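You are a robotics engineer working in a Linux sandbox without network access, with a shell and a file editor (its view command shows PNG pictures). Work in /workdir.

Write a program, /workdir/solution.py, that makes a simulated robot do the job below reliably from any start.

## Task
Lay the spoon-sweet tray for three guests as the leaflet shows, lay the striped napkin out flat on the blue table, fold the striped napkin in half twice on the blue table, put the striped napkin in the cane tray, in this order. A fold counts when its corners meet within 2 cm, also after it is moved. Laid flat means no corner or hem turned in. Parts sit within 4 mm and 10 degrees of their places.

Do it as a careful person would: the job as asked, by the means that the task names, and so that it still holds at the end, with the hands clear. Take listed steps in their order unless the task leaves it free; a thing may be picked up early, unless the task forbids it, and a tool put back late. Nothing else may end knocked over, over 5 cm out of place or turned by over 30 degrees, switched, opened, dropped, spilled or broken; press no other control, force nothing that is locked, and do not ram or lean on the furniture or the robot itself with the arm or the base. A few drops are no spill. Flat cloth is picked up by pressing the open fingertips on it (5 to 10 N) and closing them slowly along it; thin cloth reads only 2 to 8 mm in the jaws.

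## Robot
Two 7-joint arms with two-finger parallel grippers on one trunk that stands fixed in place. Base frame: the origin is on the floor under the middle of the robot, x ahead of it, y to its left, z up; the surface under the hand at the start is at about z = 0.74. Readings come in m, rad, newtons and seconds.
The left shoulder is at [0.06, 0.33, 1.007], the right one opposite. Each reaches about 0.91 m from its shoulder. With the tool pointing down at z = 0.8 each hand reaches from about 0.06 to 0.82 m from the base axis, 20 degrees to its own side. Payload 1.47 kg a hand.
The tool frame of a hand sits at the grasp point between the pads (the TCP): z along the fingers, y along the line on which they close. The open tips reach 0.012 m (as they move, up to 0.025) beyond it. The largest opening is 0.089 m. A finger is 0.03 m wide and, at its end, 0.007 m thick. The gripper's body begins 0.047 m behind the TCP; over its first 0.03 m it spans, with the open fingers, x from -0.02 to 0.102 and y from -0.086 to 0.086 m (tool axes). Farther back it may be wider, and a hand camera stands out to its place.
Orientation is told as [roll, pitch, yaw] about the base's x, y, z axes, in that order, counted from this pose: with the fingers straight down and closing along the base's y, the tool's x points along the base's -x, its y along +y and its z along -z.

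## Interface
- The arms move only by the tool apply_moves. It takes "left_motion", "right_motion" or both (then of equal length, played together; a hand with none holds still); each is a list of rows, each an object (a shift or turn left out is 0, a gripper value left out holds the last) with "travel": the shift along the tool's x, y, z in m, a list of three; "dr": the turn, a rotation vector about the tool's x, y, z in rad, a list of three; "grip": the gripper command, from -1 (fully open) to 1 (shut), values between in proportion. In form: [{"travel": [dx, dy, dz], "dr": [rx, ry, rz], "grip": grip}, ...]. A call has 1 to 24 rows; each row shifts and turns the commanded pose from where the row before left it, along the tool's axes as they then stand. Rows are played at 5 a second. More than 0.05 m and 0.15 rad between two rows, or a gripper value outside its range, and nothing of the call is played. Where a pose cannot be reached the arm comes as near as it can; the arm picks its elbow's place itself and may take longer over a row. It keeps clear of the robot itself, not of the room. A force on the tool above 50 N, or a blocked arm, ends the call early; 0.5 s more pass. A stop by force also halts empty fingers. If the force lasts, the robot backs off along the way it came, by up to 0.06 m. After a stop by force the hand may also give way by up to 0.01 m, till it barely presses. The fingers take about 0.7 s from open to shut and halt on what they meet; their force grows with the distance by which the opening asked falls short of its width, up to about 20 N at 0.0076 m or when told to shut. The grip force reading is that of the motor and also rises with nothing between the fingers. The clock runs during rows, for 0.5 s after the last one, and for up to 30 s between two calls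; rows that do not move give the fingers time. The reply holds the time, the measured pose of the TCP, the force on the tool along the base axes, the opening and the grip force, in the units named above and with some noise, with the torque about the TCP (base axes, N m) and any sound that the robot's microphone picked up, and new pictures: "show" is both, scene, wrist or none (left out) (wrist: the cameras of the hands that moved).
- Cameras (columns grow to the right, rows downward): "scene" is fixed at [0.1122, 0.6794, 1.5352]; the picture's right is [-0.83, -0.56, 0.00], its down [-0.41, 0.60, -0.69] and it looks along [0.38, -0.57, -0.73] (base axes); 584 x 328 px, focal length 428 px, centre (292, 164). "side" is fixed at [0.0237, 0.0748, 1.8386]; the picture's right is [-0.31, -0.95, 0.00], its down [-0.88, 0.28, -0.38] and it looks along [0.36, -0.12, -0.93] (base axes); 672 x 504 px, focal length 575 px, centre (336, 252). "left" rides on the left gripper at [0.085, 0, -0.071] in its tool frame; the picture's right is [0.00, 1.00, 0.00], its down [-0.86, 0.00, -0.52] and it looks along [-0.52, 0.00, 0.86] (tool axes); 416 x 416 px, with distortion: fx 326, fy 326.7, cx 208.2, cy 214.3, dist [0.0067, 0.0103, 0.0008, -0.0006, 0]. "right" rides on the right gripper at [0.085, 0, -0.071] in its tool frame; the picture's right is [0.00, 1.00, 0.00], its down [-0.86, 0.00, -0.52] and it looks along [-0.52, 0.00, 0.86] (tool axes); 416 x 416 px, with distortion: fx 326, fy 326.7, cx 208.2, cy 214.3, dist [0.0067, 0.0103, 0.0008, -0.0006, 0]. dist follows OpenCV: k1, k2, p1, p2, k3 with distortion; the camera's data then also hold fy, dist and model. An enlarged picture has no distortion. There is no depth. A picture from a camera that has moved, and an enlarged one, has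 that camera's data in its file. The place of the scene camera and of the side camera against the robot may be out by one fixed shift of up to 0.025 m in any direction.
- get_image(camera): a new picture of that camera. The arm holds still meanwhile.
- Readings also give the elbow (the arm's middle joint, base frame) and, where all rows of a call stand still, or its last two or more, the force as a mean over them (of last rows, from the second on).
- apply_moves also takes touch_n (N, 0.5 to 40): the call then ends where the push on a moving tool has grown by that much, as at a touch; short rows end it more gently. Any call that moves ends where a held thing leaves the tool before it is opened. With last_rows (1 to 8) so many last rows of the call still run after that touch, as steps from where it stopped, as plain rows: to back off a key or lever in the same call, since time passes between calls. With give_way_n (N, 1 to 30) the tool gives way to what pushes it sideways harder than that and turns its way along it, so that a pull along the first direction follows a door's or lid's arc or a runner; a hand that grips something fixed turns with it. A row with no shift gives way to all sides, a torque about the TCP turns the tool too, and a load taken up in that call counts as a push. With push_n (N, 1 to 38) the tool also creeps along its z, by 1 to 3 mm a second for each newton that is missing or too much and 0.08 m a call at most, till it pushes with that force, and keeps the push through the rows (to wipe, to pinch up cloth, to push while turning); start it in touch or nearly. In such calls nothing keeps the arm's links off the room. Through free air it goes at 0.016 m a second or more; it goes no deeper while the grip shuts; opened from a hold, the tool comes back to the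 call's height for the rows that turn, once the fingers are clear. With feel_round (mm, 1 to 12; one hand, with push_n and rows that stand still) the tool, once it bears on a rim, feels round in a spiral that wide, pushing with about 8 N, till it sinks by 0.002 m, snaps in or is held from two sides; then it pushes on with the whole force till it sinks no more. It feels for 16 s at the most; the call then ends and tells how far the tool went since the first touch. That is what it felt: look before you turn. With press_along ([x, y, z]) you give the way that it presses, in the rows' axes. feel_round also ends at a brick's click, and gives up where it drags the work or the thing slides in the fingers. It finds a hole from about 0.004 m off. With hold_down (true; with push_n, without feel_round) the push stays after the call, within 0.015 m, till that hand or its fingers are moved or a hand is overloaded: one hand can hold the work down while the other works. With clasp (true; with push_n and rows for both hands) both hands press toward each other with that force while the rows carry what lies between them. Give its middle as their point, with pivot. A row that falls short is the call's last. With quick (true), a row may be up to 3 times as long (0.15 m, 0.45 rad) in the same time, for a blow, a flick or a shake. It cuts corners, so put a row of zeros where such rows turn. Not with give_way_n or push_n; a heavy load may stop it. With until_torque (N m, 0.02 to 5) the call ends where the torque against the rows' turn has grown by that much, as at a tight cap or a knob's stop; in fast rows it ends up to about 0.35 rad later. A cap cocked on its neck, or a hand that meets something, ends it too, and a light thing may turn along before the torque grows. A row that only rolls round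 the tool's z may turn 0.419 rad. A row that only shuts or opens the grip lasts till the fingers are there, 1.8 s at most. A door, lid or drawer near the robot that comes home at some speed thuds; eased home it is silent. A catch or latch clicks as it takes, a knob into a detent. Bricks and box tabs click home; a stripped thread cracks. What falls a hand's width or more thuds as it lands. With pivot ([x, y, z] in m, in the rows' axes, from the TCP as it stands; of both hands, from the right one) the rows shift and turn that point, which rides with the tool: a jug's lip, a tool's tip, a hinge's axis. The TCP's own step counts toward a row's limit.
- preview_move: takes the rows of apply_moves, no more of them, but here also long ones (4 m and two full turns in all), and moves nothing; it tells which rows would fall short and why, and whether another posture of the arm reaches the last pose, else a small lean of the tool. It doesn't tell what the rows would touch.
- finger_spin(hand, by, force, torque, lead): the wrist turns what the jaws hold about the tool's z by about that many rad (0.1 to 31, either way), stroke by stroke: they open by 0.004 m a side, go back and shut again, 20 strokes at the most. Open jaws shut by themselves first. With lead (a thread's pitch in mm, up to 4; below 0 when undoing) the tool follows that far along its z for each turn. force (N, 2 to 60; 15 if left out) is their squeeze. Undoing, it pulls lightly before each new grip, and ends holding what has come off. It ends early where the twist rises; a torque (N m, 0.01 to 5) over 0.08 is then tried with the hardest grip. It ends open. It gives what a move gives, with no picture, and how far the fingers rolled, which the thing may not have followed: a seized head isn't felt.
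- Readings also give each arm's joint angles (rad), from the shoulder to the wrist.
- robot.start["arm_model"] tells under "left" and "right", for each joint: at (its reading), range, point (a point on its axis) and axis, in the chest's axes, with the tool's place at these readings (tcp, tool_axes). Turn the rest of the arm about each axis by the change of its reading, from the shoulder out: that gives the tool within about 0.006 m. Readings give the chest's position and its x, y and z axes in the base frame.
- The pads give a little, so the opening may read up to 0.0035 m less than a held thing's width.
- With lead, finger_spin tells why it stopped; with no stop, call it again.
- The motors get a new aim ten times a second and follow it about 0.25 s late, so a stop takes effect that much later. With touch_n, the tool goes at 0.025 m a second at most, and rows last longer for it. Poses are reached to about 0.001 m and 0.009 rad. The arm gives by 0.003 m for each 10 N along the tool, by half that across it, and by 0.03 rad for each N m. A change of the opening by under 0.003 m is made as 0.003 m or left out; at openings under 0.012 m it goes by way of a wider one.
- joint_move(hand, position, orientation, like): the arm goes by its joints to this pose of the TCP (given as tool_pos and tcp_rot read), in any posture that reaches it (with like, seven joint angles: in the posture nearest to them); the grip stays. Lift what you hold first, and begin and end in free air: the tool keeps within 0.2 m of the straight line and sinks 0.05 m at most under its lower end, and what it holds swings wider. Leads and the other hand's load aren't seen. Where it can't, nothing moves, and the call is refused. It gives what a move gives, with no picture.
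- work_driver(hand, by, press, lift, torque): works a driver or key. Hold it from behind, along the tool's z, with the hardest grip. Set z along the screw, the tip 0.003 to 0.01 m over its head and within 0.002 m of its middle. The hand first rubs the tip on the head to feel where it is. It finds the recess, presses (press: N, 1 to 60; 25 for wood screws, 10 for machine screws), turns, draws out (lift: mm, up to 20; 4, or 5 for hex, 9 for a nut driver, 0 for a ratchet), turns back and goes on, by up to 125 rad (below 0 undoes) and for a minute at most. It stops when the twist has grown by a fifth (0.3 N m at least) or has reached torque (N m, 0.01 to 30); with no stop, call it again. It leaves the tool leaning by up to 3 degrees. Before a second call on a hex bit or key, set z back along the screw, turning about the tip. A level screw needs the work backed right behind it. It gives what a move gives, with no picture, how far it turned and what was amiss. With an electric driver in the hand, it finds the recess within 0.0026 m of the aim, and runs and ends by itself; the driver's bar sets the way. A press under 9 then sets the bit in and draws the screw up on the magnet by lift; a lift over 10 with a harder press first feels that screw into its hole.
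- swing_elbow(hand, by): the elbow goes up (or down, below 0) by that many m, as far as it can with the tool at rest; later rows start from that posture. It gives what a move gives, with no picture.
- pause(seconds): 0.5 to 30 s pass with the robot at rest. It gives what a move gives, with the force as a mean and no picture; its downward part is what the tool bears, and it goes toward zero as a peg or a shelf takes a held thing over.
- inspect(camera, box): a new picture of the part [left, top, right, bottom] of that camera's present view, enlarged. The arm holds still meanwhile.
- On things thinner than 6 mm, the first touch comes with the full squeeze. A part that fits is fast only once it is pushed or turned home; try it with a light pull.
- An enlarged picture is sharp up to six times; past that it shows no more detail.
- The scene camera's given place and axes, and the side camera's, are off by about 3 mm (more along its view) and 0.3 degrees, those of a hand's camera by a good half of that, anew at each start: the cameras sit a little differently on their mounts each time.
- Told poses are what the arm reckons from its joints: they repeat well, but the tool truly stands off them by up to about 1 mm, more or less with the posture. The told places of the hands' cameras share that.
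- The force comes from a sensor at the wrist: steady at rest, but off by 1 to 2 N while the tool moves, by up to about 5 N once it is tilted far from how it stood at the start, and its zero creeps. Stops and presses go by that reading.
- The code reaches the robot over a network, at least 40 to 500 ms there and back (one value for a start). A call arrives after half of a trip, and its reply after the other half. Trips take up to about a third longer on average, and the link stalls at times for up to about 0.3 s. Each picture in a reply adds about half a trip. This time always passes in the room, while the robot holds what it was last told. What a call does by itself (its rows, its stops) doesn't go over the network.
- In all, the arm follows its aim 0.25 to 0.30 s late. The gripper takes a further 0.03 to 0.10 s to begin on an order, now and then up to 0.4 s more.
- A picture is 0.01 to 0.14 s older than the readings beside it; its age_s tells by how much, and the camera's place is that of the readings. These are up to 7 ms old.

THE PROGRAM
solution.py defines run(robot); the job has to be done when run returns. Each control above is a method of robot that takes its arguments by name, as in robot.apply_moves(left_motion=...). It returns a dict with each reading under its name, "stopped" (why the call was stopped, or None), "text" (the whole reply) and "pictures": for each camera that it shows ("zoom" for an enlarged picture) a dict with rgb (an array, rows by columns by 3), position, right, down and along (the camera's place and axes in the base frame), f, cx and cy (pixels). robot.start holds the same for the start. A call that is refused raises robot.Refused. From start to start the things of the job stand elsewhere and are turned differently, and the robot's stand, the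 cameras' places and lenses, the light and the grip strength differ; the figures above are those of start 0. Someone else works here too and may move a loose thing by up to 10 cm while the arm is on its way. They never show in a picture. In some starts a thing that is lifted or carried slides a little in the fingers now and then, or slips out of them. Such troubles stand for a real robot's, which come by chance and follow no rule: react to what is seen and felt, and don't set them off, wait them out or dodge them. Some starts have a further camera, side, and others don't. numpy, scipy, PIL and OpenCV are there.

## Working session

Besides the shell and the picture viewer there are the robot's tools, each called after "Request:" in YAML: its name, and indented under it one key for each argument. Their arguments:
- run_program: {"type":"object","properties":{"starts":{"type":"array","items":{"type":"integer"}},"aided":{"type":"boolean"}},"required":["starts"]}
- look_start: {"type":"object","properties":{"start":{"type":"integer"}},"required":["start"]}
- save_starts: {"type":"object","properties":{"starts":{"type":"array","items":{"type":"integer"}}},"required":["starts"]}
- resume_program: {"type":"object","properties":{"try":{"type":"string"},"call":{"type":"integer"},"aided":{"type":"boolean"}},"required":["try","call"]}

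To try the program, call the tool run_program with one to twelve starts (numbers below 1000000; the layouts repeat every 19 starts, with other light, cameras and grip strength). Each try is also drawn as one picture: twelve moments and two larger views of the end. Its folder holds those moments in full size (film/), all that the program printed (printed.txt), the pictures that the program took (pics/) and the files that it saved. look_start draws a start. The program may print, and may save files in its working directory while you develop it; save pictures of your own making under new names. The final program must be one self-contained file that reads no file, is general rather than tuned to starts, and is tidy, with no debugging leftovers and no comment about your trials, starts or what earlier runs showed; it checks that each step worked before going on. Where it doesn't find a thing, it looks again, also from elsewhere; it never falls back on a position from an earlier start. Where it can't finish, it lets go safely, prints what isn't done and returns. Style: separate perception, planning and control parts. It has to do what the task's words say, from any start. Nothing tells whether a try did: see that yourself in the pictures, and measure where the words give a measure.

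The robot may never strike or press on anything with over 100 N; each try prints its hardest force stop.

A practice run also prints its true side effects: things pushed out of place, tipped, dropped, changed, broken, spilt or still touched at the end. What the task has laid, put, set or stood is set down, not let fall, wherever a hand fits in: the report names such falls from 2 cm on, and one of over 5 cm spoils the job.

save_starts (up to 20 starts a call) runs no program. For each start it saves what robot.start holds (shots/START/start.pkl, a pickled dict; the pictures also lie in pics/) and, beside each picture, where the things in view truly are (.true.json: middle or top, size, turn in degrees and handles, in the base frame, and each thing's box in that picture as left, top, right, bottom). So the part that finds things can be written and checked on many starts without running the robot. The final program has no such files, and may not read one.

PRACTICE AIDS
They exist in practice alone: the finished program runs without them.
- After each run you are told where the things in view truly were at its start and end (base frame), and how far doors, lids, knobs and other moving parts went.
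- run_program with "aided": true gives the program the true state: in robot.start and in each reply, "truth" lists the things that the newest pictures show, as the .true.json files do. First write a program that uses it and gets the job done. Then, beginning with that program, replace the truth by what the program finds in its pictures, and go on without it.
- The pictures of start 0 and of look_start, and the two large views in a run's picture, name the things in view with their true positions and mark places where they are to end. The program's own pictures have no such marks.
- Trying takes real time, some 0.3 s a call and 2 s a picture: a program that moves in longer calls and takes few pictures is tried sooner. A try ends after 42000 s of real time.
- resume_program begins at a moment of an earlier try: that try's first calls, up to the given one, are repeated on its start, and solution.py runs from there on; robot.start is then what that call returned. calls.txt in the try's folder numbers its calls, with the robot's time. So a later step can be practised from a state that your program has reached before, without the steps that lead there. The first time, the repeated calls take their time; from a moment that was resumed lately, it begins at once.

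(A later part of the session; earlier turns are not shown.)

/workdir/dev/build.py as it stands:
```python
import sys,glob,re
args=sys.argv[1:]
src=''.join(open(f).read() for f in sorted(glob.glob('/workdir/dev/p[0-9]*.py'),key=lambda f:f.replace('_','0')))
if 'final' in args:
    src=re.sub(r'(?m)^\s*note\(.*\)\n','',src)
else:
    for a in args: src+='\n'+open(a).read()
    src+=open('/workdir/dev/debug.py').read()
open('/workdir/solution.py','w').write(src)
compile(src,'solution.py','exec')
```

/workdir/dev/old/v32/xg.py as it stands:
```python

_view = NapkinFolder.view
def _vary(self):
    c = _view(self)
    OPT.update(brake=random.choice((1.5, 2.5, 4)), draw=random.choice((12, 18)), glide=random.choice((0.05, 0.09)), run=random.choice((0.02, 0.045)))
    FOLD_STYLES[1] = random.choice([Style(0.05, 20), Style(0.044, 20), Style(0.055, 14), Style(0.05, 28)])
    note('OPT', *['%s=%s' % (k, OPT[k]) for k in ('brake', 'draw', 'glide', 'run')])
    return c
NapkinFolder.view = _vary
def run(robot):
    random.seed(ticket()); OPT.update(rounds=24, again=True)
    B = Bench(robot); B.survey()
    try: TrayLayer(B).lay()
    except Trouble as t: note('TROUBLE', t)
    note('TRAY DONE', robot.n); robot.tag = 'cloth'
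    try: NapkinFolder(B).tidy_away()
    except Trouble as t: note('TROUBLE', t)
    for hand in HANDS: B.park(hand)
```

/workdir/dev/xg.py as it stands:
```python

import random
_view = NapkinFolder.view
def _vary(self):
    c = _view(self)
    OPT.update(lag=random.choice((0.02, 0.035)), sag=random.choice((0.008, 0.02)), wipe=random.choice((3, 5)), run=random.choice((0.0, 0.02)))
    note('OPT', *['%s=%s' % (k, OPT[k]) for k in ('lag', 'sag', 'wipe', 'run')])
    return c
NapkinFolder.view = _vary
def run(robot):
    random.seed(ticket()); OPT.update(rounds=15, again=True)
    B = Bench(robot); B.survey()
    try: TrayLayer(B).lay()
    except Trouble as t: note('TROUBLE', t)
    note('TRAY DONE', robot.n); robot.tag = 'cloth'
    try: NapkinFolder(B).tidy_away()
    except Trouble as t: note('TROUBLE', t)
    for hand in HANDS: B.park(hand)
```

```bash
cd /workdir; wc -l dev/p*.py dev/xg.py dev/build.py
```

```text
   167 dev/p1_geometry.py
   434 dev/p2_perception.py
   148 dev/p2b_napkin.py
   154 dev/p3_planning.py
   338 dev/p3b_napkin.py
   207 dev/p4_control.py
   213 dev/p5_tray.py
   303 dev/p6_napkin.py
    12 dev/p9_run.py
     7 dev/pk.py
    18 dev/xg.py
    10 dev/build.py
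  2011 total
```

```bash
cd /workdir; cat dev/p6_napkin.py
```

```text
OPT = dict(rounds=22, run=0.01, lag=0.03, sag=0.012, wipe=4, again=False)


class NapkinFolder:
    """Spreads the napkin, folds it twice and lays it in the cane tray."""

    def __init__(self, bench):
        self.bench, self.arms, self.scene = bench, bench.arms, bench.scene
        self.site = self.basket_home = self.spine = None
        self.last_held, self.wiped, self.last_share, self.stalls = [], [], None, 0

    def tidy_away(self):
        self.make_room()
        try:
            self.fold_and_stow()
        finally:
            persist("the cane tray is not back in its place", self.slide_basket, self.basket_home)

    def fold_and_stow(self):
        """Goes on from each shape that looks right, and back to spreading from any other."""
        folds = 0
        for _ in range(OPT['rounds']):
            cloth = self.view()
            try:
                if not cloth.lies_folded(folds):
                    folds = 0
                    self.flatten(cloth)
                elif folds < 2:
                    self.fold(cloth, folds)
                    folds += 1
                elif OPT['again']:
                    folds = 0
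                    self.stow(cloth)
                    note('ALL DONE')
                    self.fetch(stripes_in(self.find_basket(), self.scene))
                else:
                    return self.stow(cloth)
            except Setback as setback:
                note('SETBACK', setback)
                continue
        raise Trouble("the napkin is not " + ("laid flat and folded", "folded twice", "in the cane tray")[folds])

    def make_room(self):
        """Chooses where the napkin is to lie, and slides the cane tray away from there for the time being."""
        bench, scene = self.bench, self.scene
        bench.take_turn("right")
        bench.calibrate("right", scene.basket)
        others = [solid for solid in scene.solids() if solid is not scene.basket]
        self.site, self.basket_home = plan_site(scene.table, others), scene.basket.xy.copy()
        note('SITE', self.site.xy, self.site.yaw)
        aside = scene.basket.xy + plan_shift(scene.basket, self.site, scene.table, others)
        persist("the cane tray is in the napkin's way", self.slide_basket, aside)

    def find_basket(self):
        bench, scene = self.bench, self.scene
        bench.take_turn("right")
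        bench.travel("right", overview_pose("right", scene.basket.xy, 0.33), MAX_OPENING)
        view = bench.look("right")
        if not scene.refresh(view, scene.basket):
            bench.survey()
            raise Setback("the cane tray is not where it was")
        return view

    def slide_basket(self, goal):
        arms, bench, basket = self.arms, self.bench, self.scene.basket
        for _ in range(3):
            self.find_basket()
            basket = self.scene.basket
            shift = goal - basket.xy
            if np.linalg.norm(shift) < 0.012:
                return
            grasp = rim_grasp(basket, shift, [solid for solid in self.scene.solids() if solid is not basket])
            bench.travel("right", grasp.at_height(0.08), 0.022)
            arms.go("right", grasp.at_height(0.055))
            if arms.go("right", grasp, touch_n=5) == "done":
                arms.set_opening(["right"], 0.0, rows=4)
                note('RIM', arms.opening("right"), shift)
                if arms.opening("right") > 0.003:
                    arms.go("right", arms.pose("right").moved(shift), speed=0.1)
                    basket.xy = basket.xy + arms.pose("right").xy - grasp.xy
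                arms.set_opening(["right"], 0.016)
            arms.go("right", arms.pose("right").at_height(0.09))
        raise Setback("it does not follow the hand")

    def view(self):
        """Looks down on the napkin, from other places again until all of it is in the picture."""
        bench, scene = self.bench, self.scene
        for turn in (0.0, 0.0, 0.7, -0.7, 0.0):
            bench.take_turn("right")
            bench.travel("right", overview_pose("right", scene.napkin, 0.46, turn), MAX_OPENING)
            self.arms.unwind("right")
            cloth = Cloth([bench.look("right")], Grid.around(scene.napkin, 0.3, 0.001), scene)
            if cloth.found:
                scene.napkin = cloth.centre
            else:
                bench.survey()
            if cloth.whole:
                note('CLOTH', cloth, self.arms.robot.n)
                return cloth
        raise Trouble("the napkin is not to be seen in full")

    def touch_down(self, hand):
        """Lowers the fingertips until they touch close over the table."""
        for _ in range(3):
            self.arms.go(hand, self.arms.pose(hand).at_height(0.015), speed=0.02, touch_n=2)
            if self.arms.pose(hand).height < TIP_LENGTH + 0.007:
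                break

    def work_jaws(self, shifts, opening, push, rows):
        """Opens or shuts jaws that press on the table, while the hands shift over it."""
        arms = self.arms
        for hand in shifts:
            self.touch_down(hand)
        ramps = {hand: np.linspace(grip_command(arms.opening(hand)), grip_command(opening), rows + 1)[1:] for hand in shifts}
        steps = {hand: [*(shift @ arms.pose(hand).R[:2, :2] / rows).tolist(), 0.0] for hand, shift in shifts.items()}
        arms.play({hand: [STILL] * int(push / 5 + 1) + [{"grip": float(grip), "travel": steps[hand]} for grip in ramp]
                   for hand, ramp in ramps.items()}, push_n=push)

    def come_over(self, cloth, poses, opening):
        """Brings the hands close over poses on the cloth, if it still lies as it was seen."""
        hands = sorted(poses, reverse=True)
        for hand in hands:
            self.bench.travel(hand, poses[hand].at_height(0.13 if reach_margin(hand, poses[hand]) > 0.02 else 0.075), opening)
        if cloth and not cloth.agrees_with(self.bench.look(hands[0]), self.scene):
            raise Setback("it was moved")
        self.arms.follow({hand: [poses[hand].at_height(0.042)] for hand in hands}, speed=0.12)

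    def pinch_up(self, cloth, carry, thickness=0.0006):
        """Pinches the cloth where a carry begins."""
        arms, hands, style = self.arms, list(carry.pinches), next(iter(carry.pinches.values())).style
        self.come_over(cloth, {hand: carry.start_pose(hand) for hand in hands}, style.opening)
        self.work_jaws({hand: pinch.shift for hand, pinch in carry.pinches.items()}, 0.0, style.push, 8)
        for _ in range(3):
            unshut = [hand for hand in hands if arms.squeeze(hand) < 10]
            if unshut:
                arms.set_opening(unshut, 0.0, rows=3, push_n=style.push)
        note('PINCH', *['%s%.1f' % (hand[0], 1000 * arms.opening(hand)) for hand in hands], carry.margin, style)
        if min(arms.opening(hand) for hand in hands) < thickness:
            self.undo_pinches(carry)
            raise Setback("the jaws missed it")

    def undo_pinches(self, carry):
        """Opens the jaws on the table, so that the cloth between the fingers lies flat again."""
        shifts = {hand: -turn2(self.arms.pose(hand).yaw - carry.start_pose(hand).yaw) @ pinch.shift
                  for hand, pinch in carry.pinches.items()}
        self.work_jaws(shifts, next(iter(carry.pinches.values())).style.opening, 3, 6)
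        self.rise(shifts)

    def rise(self, hands):
        self.arms.follow({hand: [self.arms.pose(hand).moved(up=0.07)] for hand in hands}, speed=0.15)

    def trace(self, carry, lines, speed=0.15):
        """Takes the hands along lines, also on from where a call ended early."""
        ways = carry.poses(lines)
        lead = next(iter(ways))
        while ways[lead]:
            outcome = self.arms.follow(ways, speed)
            if outcome in ("done", "blocked"):
                break
            note('TRACE', outcome)
            nearest = np.argmin([dist(pose.p, self.arms.pose(lead).p) for pose in ways[lead]])
            ways = {hand: way[max(nearest, 1):] for hand, way in ways.items()}

    def stretch(self, carry):
        """Draws the hands apart until the hem between them is taut, and gives the span at which it just is not."""
        arms = self.arms
        arms.follow(carry.poses(carry.down[:1]), speed=0.012, touch_n=2)
        tips = [arms.pose(hand).p + TIP_LENGTH * arms.pose(hand).R[:, 2] for hand in HANDS]
        taut = (arms.force("right") - arms.force("left")) @ unit(tips[0] - tips[1]) / 2
        note('SPAN', carry.up[-1].span, dist(*tips), taut)
        return dist(*tips) - 0.003 - 0.001 * np.clip(taut, 0, 10)

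    def flatten(self, cloth):
        """Wipes a flaw out of a napkin that is nearly flat, turns it over where that did not help, and spreads any other."""
        flaw = cloth.flaw()
        if cloth.share > 0.94 and DEEPEST_FLAWS[0] <= flaw.depth < 0.028:
            wipe = plan_wipe(flaw, self.scene.solids())
            if wipe.margin > 0 and all(dist(flaw.xy, spot) > 0.04 for spot in self.wiped):
                return self.wipe(cloth, flaw, wipe)
            hems = [hem for hem in hems_of(cloth) if dist(hem.middle, flaw.xy) > 0.24]
            doubling = plan_doubling(cloth, hems, 0.17, FOLD_STYLES[0], self.site, self.scene.table, self.scene.solids())
            if doubling and doubling.carry.margin > -0.002:
                return self.turn_over(cloth, doubling)
        self.spread(cloth)

    def wipe(self, cloth, flaw, carry):
        (hand, pinch), = carry.pinches.items()
        note('WIPE', hand, flaw, carry.margin)
        self.come_over(cloth, {hand: carry.start_pose(hand)}, 0.0)
        self.work_jaws({hand: pinch.shift}, pinch.style.opening, pinch.style.push, 10)
        self.rise([hand])
        self.wiped.append(flaw.xy)

    def turn_over(self, cloth, doubling):
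        """Lays the napkin with its free hem upside down, for the next spreading to take it by that hem."""
        carry, spine = doubling.carry, doubling.hem.moved(-doubling.way * 0.17, 0)
        note('FLIP', carry.down[-1], carry.margin)
        self.pinch_up(cloth, carry)
        self.trace(carry, carry.up + carry.down + doubling.upper_lines(doubling.hem.moved(-doubling.way * 0.07, 0)))
        self.undo_pinches(carry)
        self.scene.napkin, self.last_held, self.wiped, self.last_share = self.site.xy, [spine.end(hand) for hand in HANDS], [], 0.4

    def spread(self, cloth):
        """Lays the napkin out by two of its tips, or else by one. Where that brings no gain, the pinch is varied."""
        first, self.wiped = self.last_share is None, []
        self.stalls = 0 if first or cloth.share > min(self.last_share + 0.06, 0.85) else self.stalls + 1
        self.last_share = cloth.share
        style = OTHER_STYLES[(self.stalls - 1) % len(OTHER_STYLES)] if self.stalls else PLAIN
        carry = None if first or self.stalls % 4 == 3 else self.choose_spreading(cloth, style)
        if carry:
            self.pinch_up(cloth, carry)
            self.last_held = [carry.down[-1].end(hand) for hand in HANDS]
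            self.trace(carry, carry.up, 0.18)
            span = self.stretch(carry)
            self.trace(carry, [replace(line, span=span) for line in carry.down])
        else:
            tip = max(cloth.tips(), key=lambda tip: min(tip.turn, 1.0) + 2 * tip.likeness * (not first) - 8 * dist(tip.xy, (0.2, 0.0)))
            carry = plan_tug(cloth, tip, style, 0.3 if self.stalls > 1 or cloth.share < 0.3 else 0.0, self.site, self.scene.solids())
            note('TUG', tip, carry.down[0], carry.margin)
            self.pinch_up(cloth, carry)
            self.last_held = []
            self.trace(carry, carry.up + carry.down, 0.15)
        self.undo_pinches(carry)
        self.scene.napkin = self.site.xy

    def choose_spreading(self, cloth, style):
        """The carry by the likeliest hem that both hands reach, rather not the one that was held last."""
        def merit(pair):
            again = sum(any(dist(tip.xy, spot) < 0.07 for spot in self.last_held) for tip in pair)
            return edge_merit(cloth, *pair) - 0.3 * again

        pairs = [pair for pair in itertools.permutations(cloth.tips(), 2) if merit(pair) > -0.5
                 and abs(wrap(Line.between(pair[0].xy, pair[1].xy).yaw - self.site.yaw)) < 2.1]
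        for left, right in sorted(pairs, key=merit, reverse=True):
            carry = plan_spreading(cloth, left, right, style, self.site, self.scene.solids())
            note('EDGE', left, right, merit((left, right)), carry.margin)
            if carry.margin > -0.002:
                return carry

    def fold(self, cloth, folds):
        """Lays the lower half, and then the held hem on the free one as the hands' cameras see that."""
        scene = self.scene
        doubling = plan_doubling(cloth, hems_of(cloth), NAPKIN_SIDE / 2, FOLD_STYLES[folds], self.site, scene.table, scene.solids())
        if not doubling:
            self.spread(cloth)
            raise Setback("it lies out of reach")
        carry, hem = doubling.carry, doubling.hem
        note('FOLD', carry.up[0], carry.down[-1], carry.margin, doubling.way)
        self.pinch_up(cloth, carry, (0.0006, 0.0026)[folds])
        self.trace(carry, carry.up + carry.down, 0.12)
        for step in range(3):
            line = doubling.upper_lines(hem)[step]
            self.trace(carry, [line], 0.08)
            hem = self.free_hem(doubling, hem, line)
        self.trace(carry, doubling.upper_lines(hem)[2:], 0.05)
        self.undo_pinches(carry)
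        self.spine = bearing(-doubling.way * heading(hem.yaw))
        scene.napkin, self.last_held, self.last_share = hem.moved(-doubling.way * 0.07, 0).middle, [], 1.0

    def free_hem(self, doubling, hem, line):
        """Where the free hem lies, with the hands on a line over the napkin; as it was thought to if it is not seen."""
        corners = [corner_near(self.bench.look(hand).without([doubling.hanging_part(line)]), hem.end(hand),
                               unit(hem.end(hand) - hem.moved(-doubling.way * hem.span / 2, 0).middle), self.scene) for hand in HANDS]
        note('HEM', hem, line, corners)
        shifts = [corner - hem.end(hand) for hand, corner in zip(HANDS, corners) if corner is not None]
        if len(shifts) == 2 and abs(dist(*corners) - hem.span) < 0.025:
            return Line.between(*corners)
        return replace(hem, middle=hem.middle + min(shifts, key=np.linalg.norm)) if shifts else hem

    def stow(self, cloth):
        scene = self.scene

        def planned():
            return plan_stowing(cloth, self.spine, scene.basket, [solid for solid in scene.solids() if solid is not scene.basket])

        self.find_basket()
        carry = planned()
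        note('STOW', carry.down[-1], carry.margin)
        self.pinch_up(cloth, carry, 0.003)
        self.trace(carry, carry.up, 0.1)
        before = scene.basket.xy
        hanging = Thing(Kind("napkin", (0.03, 0.07), 0.0, 0.1), carry.up[-1].middle, carry.up[-1].yaw, 0.04)
        scene.refresh(self.bench.look("right"), scene.basket, [hanging], least_shift=0.012)
        if dist(before, scene.basket.xy) > 0:
            carry = planned()
            self.trace(carry, carry.up[-1:], 0.1)
        self.trace(carry, carry.down, 0.1)
        self.undo_pinches(carry)
        stripes = stripes_in(self.find_basket(), scene)
        note('SNAP stowed', self.arms.robot.n, stripes and (stripes.kind.half, scene.basket.inward(stripes.xy)))
        if not lies_stowed(stripes, scene.basket):
            self.fetch(stripes)
            raise Setback("it does not lie folded in the cane tray")

    def fetch(self, stripes):
        """Takes the napkin back to its site, if it lies on the cane tray."""
        if stripes:
            carry = plan_fetching(stripes, self.scene.basket, self.site, self.scene.solids())
            self.pinch_up(None, carry)
            self.trace(carry, carry.up + carry.down)
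            self.undo_pinches(carry)
```

```bash
cd /workdir; cat dev/p3b_napkin.py
```

```text
FINGERTIP = patch(np.linspace(-0.014, 0.014, 15), np.linspace(0.0005, 0.0065, 4))
STOW_OPENING = 0.06
TIP_LENGTH = 0.025


@dataclass
class Style:
    """A way to pinch: a light push well inside the edge takes the top layer alone, a firm one takes all.
    `cover` is the share of each fingertip that lies on the cloth; `turn` turns the jaws from across a hem to along it."""
    opening: float
    push: float
    cover: float = 1.0
    inset: float = 0.0
    turn: float = 0.0


PLAIN = Style(0.038, 6, 0.55)
OTHER_STYLES = [Style(0.038, 3, inset=0.004), Style(0.038, 4, 0.5, turn=np.pi / 2), PLAIN,
                Style(0.044, 3, inset=0.025), Style(0.05, 7, inset=0.012)]
FOLD_STYLES = [Style(0.038, 5, 0.55), Style(0.038, 8, 0.55)]


def plan_site(table, solids):
    """Where the napkin can lie flat with room round it and in reach of both hands."""
    ground, grid = Grid((0.05, -0.75), (0.95, 0.55), 0.002), Grid((0.3, -0.5), (0.7, 0.3), 0.004)
    free = 0.01 - table.gap(ground.xy)
    for solid in solids:
        free = np.minimum(free, solid.gap(ground.xy) - 0.2 * np.clip(solid.lift + solid.kind.height - 0.04, 0, 0.12))
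    steps, best = np.linspace(-0.5, 0.5, 14) * NAPKIN_SIDE, None
    for yaw in np.arange(-0.4, 0.7, 0.05):
        site = Thing(NAPKIN, np.zeros(2), yaw)
        room = ground.read(free, grid.xy[:, :, None] + site.outward(patch(steps, steps))).min(-1)
        reach = np.ones(grid.shape)
        for hand, end in itertools.product(HANDS, (-1, 1)):
            out = np.linalg.norm(grid.xy + site.outward((end * 0.13, SIDE[hand] * 0.12)) - SHOULDER[hand][:2], axis=-1)
            reach = np.minimum(reach, np.minimum(0.70 - out, out - 0.24))
        merit = np.minimum(room, 0.03) + 0.05 * room + 0.2 * np.minimum(reach, 0.1) + np.minimum(reach, 0.02) - 0.02 * abs(yaw)
        cell = np.unravel_index(merit.argmax(), grid.shape)
        if best is None or merit[cell] > best[0]:
            best = merit[cell], Thing(NAPKIN, grid.xy[cell], yaw)
    return best[1]


def overview_pose(hand, spot, distance, turn=0.0):
    """A pose that looks straight down on a spot, or at a slant where that is out of reach."""
    yaw = bearing(spot - SHOULDER[hand][:2]) + np.pi + turn
    poses = [viewing_pose(lifted(spot, 0), distance, yaw, slant, 0.1) for slant in (0.1, 0.0, 0.2, -0.1, 0.3, -0.2, -0.35)]
    return max(poses, key=lambda pose: min(reach_margin(hand, pose), 0.02))


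def plan_shift(basket, site, table, solids):
    """The shortest way to slide the cane tray well clear of the napkin's site."""
    shifts = [length * heading(angle) for length in np.arange(0, 0.3, 0.01) for angle in np.arange(-2.4, -0.4, 0.15)]

    def room(shift):
        edge = np.vstack([Thing(BASKET, basket.xy + part * shift, basket.yaw).corners() for part in (0.5, 1.0)])
        return min(site.gap(edge[len(edge) // 2:]).min() - 0.08, 2 * (0.03 - table.gap(edge).max()),
                   0.66 - dist(basket.xy + shift, SHOULDER["right"][:2]),
                   *(solid.gap(edge).min() - 0.01 for solid in solids), 0.0)

    return max(shifts, key=room)


def rim_grasp(basket, shift, solids):
    """The pose with the jaws astride a wall of the cane tray that is best in reach before and after a shift."""
    def merit(pose):
        ends = [pose, pose.moved(shift)]
        return (min(*(reach_margin("right", end) for end in ends), 0.04) - 0.03 * abs(unit(pose.xy - basket.xy) @ turn2(np.pi / 2) @ unit(shift))
                + min(clearance(ends, hand_points(0.03), solids).min(), 0.02))

    return max((Pose(lifted(basket.xy + 0.092 * heading(wall), 0.037), wall + turn)
                for wall in basket.yaw + np.arange(4) * np.pi / 2 for turn in (-np.pi / 2, np.pi / 2)), key=merit)


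def fingertips_at(hand, xy, height, yaw):
    """The pose with the shut fingertips at a point, leaning along the arm as far as its reach asks for."""
    out, best = unit(xy - SHOULDER[hand][:2]), None
    for lean in sorted(np.linspace(-0.7, 0.7, 15), key=abs) if height > 0.03 else (0.0,):
        pose = Pose([0, 0, 0], yaw, lean * out)
        pose = pose.at(lifted(xy, height) - TIP_LENGTH * pose.R[:, 2])
        margin = reach_margin(hand, pose)
        if best is None or margin > best[0]:
            best = margin, pose
        if margin > 0.02:
            break
    return best[1]


@dataclass
class Line:
    """The level line between the hands' fingertips. Its yaw is the way ahead, with the left hand on the left;
    A line without span is one hand's place."""
    middle: np.ndarray
    yaw: float
    span: float
    height: float = 0.0

    @staticmethod
    def between(left, right):
        return Line((left + right) / 2, bearing(left - right) - np.pi / 2, dist(left, right))

    def end(self, hand):
        return self.middle + SIDE[hand] * self.span / 2 * heading(self.yaw + np.pi / 2)

    def moved(self, ahead, height):
        return replace(self, middle=self.middle + ahead * heading(self.yaw), height=height)

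    def pose(self, hand, turn):
        return fingertips_at(hand, self.end(hand), self.height, self.yaw + turn)


def hoist(first, last):
    """Lines that lead from the table up to where the cloth hangs, rising before they go across."""
    return [Line(first.middle + (last.middle - first.middle) * t ** 1.5, first.yaw + (last.yaw - first.yaw) * t ** 1.5,
                 first.span, first.height + (last.height - first.height) * np.sin(t * np.pi / 2))
            for t in np.linspace(0, 1, 7)[1:]]


def touching_down(last, way, length, run):
    """The two lines between which hanging cloth first touches the table, while it is already on its way."""
    return [last.moved(-way * (length + run + 0.035), length + 0.014), last.moved(-way * (length + run - 0.015), length - 0.008)]


def drape(last, way, length, run):
    """Lines along which cloth of a length, hanging from the hands, is drawn onto the table in the way ahead (1)
    or back (-1), and is drawn on by `run` to straighten it."""
    return touching_down(last, way, length, run) + [last.moved(-way * 0.035, 0.035), last.moved(0, last.height + 0.012), last]


@dataclass
class Pinch:
    """Where open jaws press on the cloth, and how the hand moves while they shut."""
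    xy: np.ndarray
    closing: np.ndarray
    style: Style
    shift: np.ndarray = (0.0, 0.0)


def pinch_near(cloth, xy, closing, style):
    """The spot nearest to a point at which both open fingertips lie on the cloth."""
    spots = xy + patch(*[np.arange(-0.07, 0.07, 0.0015)] * 2)
    axes = np.array([turn2(np.pi / 2) @ closing, closing])
    tips = [spots[:, None] + side * (FINGERTIP + (0, style.opening / 2)) @ axes for side in (-1, 1)]
    covered = np.min([(cloth.grid.read(cloth.inside, tip) > style.inset).mean(1) for tip in tips], 0)
    return spots[(np.linalg.norm(spots - xy, axis=1) + np.maximum(style.cover - covered, 0)).argmin()]


@dataclass
class Carry:
    """Cloth is pinched, taken up along some lines and laid down along others; `turns` are the tools' yaws on a line."""
    pinches: dict
    turns: dict
    up: list
    down: list
    margin: float

    def start_pose(self, hand):
        return Pose(lifted(self.pinches[hand].xy, TIP_LENGTH), bearing(self.pinches[hand].closing) + np.pi / 2)

    def poses(self, lines):
        return {hand: [line.pose(hand, turn) for line in lines] for hand, turn in self.turns.items()}


def plan_carry(pinches, first, up, down, solids):
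    """Turns each tool the way round that leaves the most room to its joints, to the things about and to the other arm."""
    options, best = {hand: [] for hand in pinches}, None
    for (hand, pinch), sign in itertools.product(pinches.items(), (1, -1)):
        turn = bearing(sign * pinch.closing) + np.pi / 2 - first.yaw
        poses = [Pose(lifted(pinch.xy, TIP_LENGTH), first.yaw + turn)] + [line.pose(hand, turn) for line in up + down]
        twists = np.array([arm_posture(hand, pose)[2] for pose in poses])
        swept = poses[:1] + [a.mix(b, t) for a, b in zip(poses, poses[1:]) for t in np.arange(1, 0, -0.03 / max(dist(a.p, b.p), 0.03))]
        margin = min(*(reach_margin(hand, pose) for pose in poses), 2 - np.abs(np.diff(twists)).max(initial=0),
                     clearance(swept, hand_points(pinch.style.opening), solids).min() + 0.005)
        options[hand].append((replace(pinch, closing=sign * pinch.closing), turn, poses, margin, np.abs(twists - np.pi).max()))
    for choice in itertools.product(*options.values()):
        chosen, turns, tracks, margins, twists = zip(*choice)
        apart = [arms_apart(dict(zip(pinches, poses))) - 0.004 for poses in zip(*tracks) if len(poses) == 2]
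        margin = min([*margins, *apart])
        merit = min(margin, 0.015) - 0.001 * sum(twists)
        if best is None or merit > best[0]:
            best = merit, Carry(dict(zip(pinches, chosen)), dict(zip(pinches, turns)), up, down, margin)
    return best[1]


def plan_tug(cloth, tip, style, hanging, site, solids):
    """One hand draws a tip of the napkin across its site: low over the table, or with a length of it hanging."""
    across = turn2(np.pi / 2) @ tip.outward
    pinch, carries = Pinch(pinch_near(cloth, tip.xy, across, replace(style, cover=style.cover ** 2)), across, style), []
    first = Line(pinch.xy, bearing(tip.outward), 0.0)
    for swing, radius in itertools.product((1.1, 1.4, 0.7, 1.8, 0.0, -0.7, -1.4, -1.8, 2.4, -2.4), (0.14, 0.1)):
        last = Line(site.xy + radius * heading(first.yaw + swing), first.yaw + (1 if hanging else 0.6) * swing, 0.0, 0.006)
        down = drape(last, 1, hanging, 0.0) if hanging else [replace(last, height=0.025), last]
        up = hoist(first, down[0]) if hanging else [replace(first, height=0.025)]
        carries.append(plan_carry({"right": pinch}, first, up, down, solids))
        if carries[-1].margin > 0.008:
            break
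    return max(carries, key=lambda carry: carry.margin)


def hem_pinches(cloth, hem, style):
    """Pinches that plough up the ends of a hem, the line that the hands then hold,
    the way ahead (1) or back (-1) that leads out of the napkin, and how much of it will hang."""
    way, pinches = -np.sign((cloth.centre - hem.middle) @ heading(hem.yaw)), {}
    for hand in HANDS:
        inward = -way * heading(hem.yaw + way * SIDE[hand] * style.turn)
        pinches[hand] = Pinch(pinch_near(cloth, hem.end(hand), inward, style), inward, style, inward * style.opening / 2)
    first = Line.between(*(pinches[hand].xy + pinches[hand].shift for hand in HANDS))
    return pinches, first, way, NAPKIN_SIDE - style.opening * np.cos(style.turn) - style.inset - 0.005


def plan_spreading(cloth, left, right, style, site, solids):
    """Both hands take two tips, let the napkin hang from them, and draw it onto its site."""
    (pinches, first, way, hanging), carries = hem_pinches(cloth, Line.between(left.xy, right.xy), style), []
    for run, aside in ((0.04, 0.0), (0.02, 0.0), (0.0, 0.0), (0.0, 0.025)):
        last = Line(site.outward((way * (hanging - NAPKIN_SIDE / 2), aside)), first.yaw + wrap(site.yaw - first.yaw), first.span, 0.004)
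        down = drape(last, way, hanging, run)
        widest = [replace(line, span=NAPKIN_SIDE + 0.006) for line in down]
        carries.append(plan_carry(pinches, first, hoist(first, down[0]), widest, solids))
        if carries[-1].margin > 0.008:
            break
    return max(carries, key=lambda carry: carry.margin)


def plan_wipe(flaw, solids):
    """Shut jaws press just inside a flaw and open, so that one finger holds the napkin and the other strokes outward."""
    xy, opening = flaw.xy - (2 * flaw.depth + 0.015) * flaw.outward, 2 * flaw.depth + 0.019
    pinch, line = Pinch(xy, flaw.outward, Style(opening, OPT['wipe']), flaw.outward * opening / 2), Line(xy, 0.0, 0.0, 0.01)
    return max((plan_carry({hand: pinch}, line, [], [replace(line, middle=xy + pinch.shift)], solids) for hand in HANDS[::-1]),
               key=lambda carry: min(carry.margin, 0.01))


def edge_merit(cloth, a, b):
    """How likely two tips are the ends of one of the napkin's hems."""
    length, ahead = dist(a.xy, b.xy), turn2(np.pi / 2) @ unit(b.xy - a.xy)
    across = (cloth.outline - a.xy) @ ahead
    beyond = min(across.max(), -across.min())
    if length < 0.12:
        return -np.inf
    return (sum(tip.likeness + 0.5 * min(tip.turn, 1.4) for tip in (a, b)) - 25 * beyond
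            - 6 * max(NAPKIN_SIDE - 0.005 - length, 0) - 30 * max(length - NAPKIN_SIDE - 0.012, 0))


@dataclass
class Doubling:
    """A carry that lays the napkin's lower part one way, and its upper part back over that in the `way` given.
    `hem` is where the free hem is to lie; the hands hold the other hem's corners at `offsets` from them."""
    carry: Carry
    way: float
    upper: float
    hem: Line
    offsets: dict

    def upper_lines(self, hem):
        """The lines that bring the held hem over a hem on the table."""
        last = Line.between(*(hem.end(hand) + turn2(hem.yaw) @ self.offsets[hand] for hand in HANDS))
        last.span = self.carry.up[0].span
        steps = ((self.upper - 0.03, self.upper - OPT['sag']), (0.028, 0.03), (0.0, 0.018), (0.0, 0.008))
        return [last.moved(-self.way * back, height) for back, height in steps]

    def hanging_part(self, line):
        """The room that the napkin takes up below the hands."""
        return Thing(Kind("napkin", (0.05, line.span / 2 + 0.025), 0.0, line.height + 0.01), line.moved(-self.way * 0.04, 0).middle, line.yaw)


def hems_of(cloth):
    """The sides of a four-cornered outline that are not much longer than the others, each both ways round."""
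    corners = cloth.corners()
    hems = [Line.between(corners[k], corners[k - step]) for k in range(4) for step in (1, 3)]
    return [hem for hem in hems if hem.span < 1.4 * min(other.span for other in hems)]


def next_fold_margin(half, solids):
    """How well both hands can take one end of the napkin where it lies folded once."""
    lines = [Line(half.outward((0, end * 0.11)), half.yaw + turn * np.pi / 2, 0.127) for end in (-1, 1) for turn in (-1, 1)]
    return max(plan_carry({hand: Pinch(line.end(hand), heading(line.yaw), PLAIN) for hand in HANDS}, line, [], [], solids).margin
               for line in lines)


def plan_doubling(cloth, hems, lower, style, site, table, solids):
    """Both hands let the napkin hang by one of these hems and lay it down doubled, with a length `lower` beneath:
    on the left of the site, where both hands reach, and turned so that they can take it up again."""
    options, best = [], None
    for hem in hems:
        pinches, first, way, hanging = grip = hem_pinches(cloth, replace(hem, span=hem.span - 0.008), style)
        if abs(wrap(first.yaw - site.yaw)) < 2.2 and plan_carry(pinches, first, [], [], solids).margin > -0.005:
            options += [(abs(swing) + 10 * dist(shift, (0, 0.03)), hem, grip, swing, shift) for swing, shift in itertools.product(
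                np.linspace(-1.75, 1.75, 15), patch((-0.04, 0.0, 0.04), (-0.01, 0.03, 0.07)))]
    for _, hem, (pinches, first, way, hanging), swing, shift in sorted(options, key=lambda option: option[0]):
        half = Thing(Kind("napkin", (lower / 2, hem.span / 2), 0.0, 0.0), site.outward(shift), first.yaw + swing)
        ground = np.vstack([half.corners(), half.corners()[:, :2] @ np.eye(2, 3) + way * 0.03 * np.append(heading(half.yaw), 0)])
        margin = min(-table.gap(ground).max(), *(solid.gap(ground).min() - 0.005 for solid in solids))
        if best and margin < min(best.carry.margin, 0.01):
            continue
        if hem.span > 0.75 * NAPKIN_SIDE:
            margin = min(margin, next_fold_margin(half, solids) if lower < 0.15 else 0.1 * (0.4 - abs(wrap(half.yaw - site.yaw))))
        if best and margin < min(best.carry.margin, 0.01):
            continue
        middle, upper = Line(half.xy, half.yaw, first.span), hanging - lower
        turning = middle.moved(-way * (lower / 2 + OPT['lag']), upper + 0.004)
        down = touching_down(turning.moved(-way * upper, 0), -way, hanging, OPT['lag'] + OPT['run']) + [turning]
        doubling = Doubling(Carry(pinches, {}, hoist(first, down[0]), down, 0.0), way, upper, replace(middle.moved(way * lower / 2, 0), span=hem.span),
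                            {hand: (first.end(hand) - hem.end(hand)) @ turn2(hem.yaw) for hand in HANDS})
        checked = plan_carry(pinches, first, doubling.carry.up, down + doubling.upper_lines(doubling.hem), solids)
        doubling.carry = replace(checked, down=down, margin=min(checked.margin, margin))
        if best is None or doubling.carry.margin > best.carry.margin:
            best = doubling
        if best.carry.margin > 0.006:
            break
    return best


def plan_stowing(cloth, spine, basket, solids):
    """One hand ploughs up the middle of the last fold's spine, which lies in a known way from the napkin's middle,
    and draws the napkin into the cane tray."""
    box = cloth.box()
    yaw = spine + wrap(box.yaw - spine, np.pi / 2)
    ahead, hanging, carries = heading(yaw), NAPKIN_SIDE / 2 + 0.003 - STOW_OPENING, []
    hem = (cloth.outline - box.xy) @ np.array([ahead, heading(yaw + np.pi / 2)]).T
    edge = box.xy + hem[np.abs(hem[:, 1]) < 0.015, 0].max() * ahead
    pinch = Pinch(edge + (0.003 - STOW_OPENING / 2) * ahead, -ahead, Style(STOW_OPENING, 8), -ahead * STOW_OPENING / 2)
    first = Line(pinch.xy + pinch.shift, yaw, 0.0)
    for turn in sorted(wrap(basket.yaw - yaw, np.pi / 2) + np.arange(-2, 3) * np.pi / 2, key=abs):
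        last = Line(basket.xy + (hanging - NAPKIN_SIDE / 4 + 0.008) * heading(yaw + turn), yaw + turn, 0.0, 0.01)
        down = drape(last, 1, hanging + 0.005, 0.02)
        up = [replace(first, height=0.05), replace(first, height=0.14), replace(down[0], height=0.14)]
        carries.append(plan_carry({"right": pinch}, first, up, down, solids))
    return max(carries, key=lambda carry: min(carry.margin, 0.01))


def plan_fetching(stripes, basket, site, solids):
    """One hand lifts the napkin out of the cane tray by any part, and draws it onto its site."""
    xy = basket.outward(np.clip(basket.inward(stripes.xy), -0.04, 0.04))
    first = Line(xy, bearing(site.xy - xy), 0.0)
    down = drape(Line(site.xy + 0.08 * heading(first.yaw), first.yaw, 0.0, 0.006), 1, 0.18, 0.0)
    pinch = Pinch(xy, heading(basket.yaw), Style(0.05, 10))
    return plan_carry({"right": pinch}, first, [replace(first, height=0.25)], down, [solid for solid in solids if solid is not basket])
```

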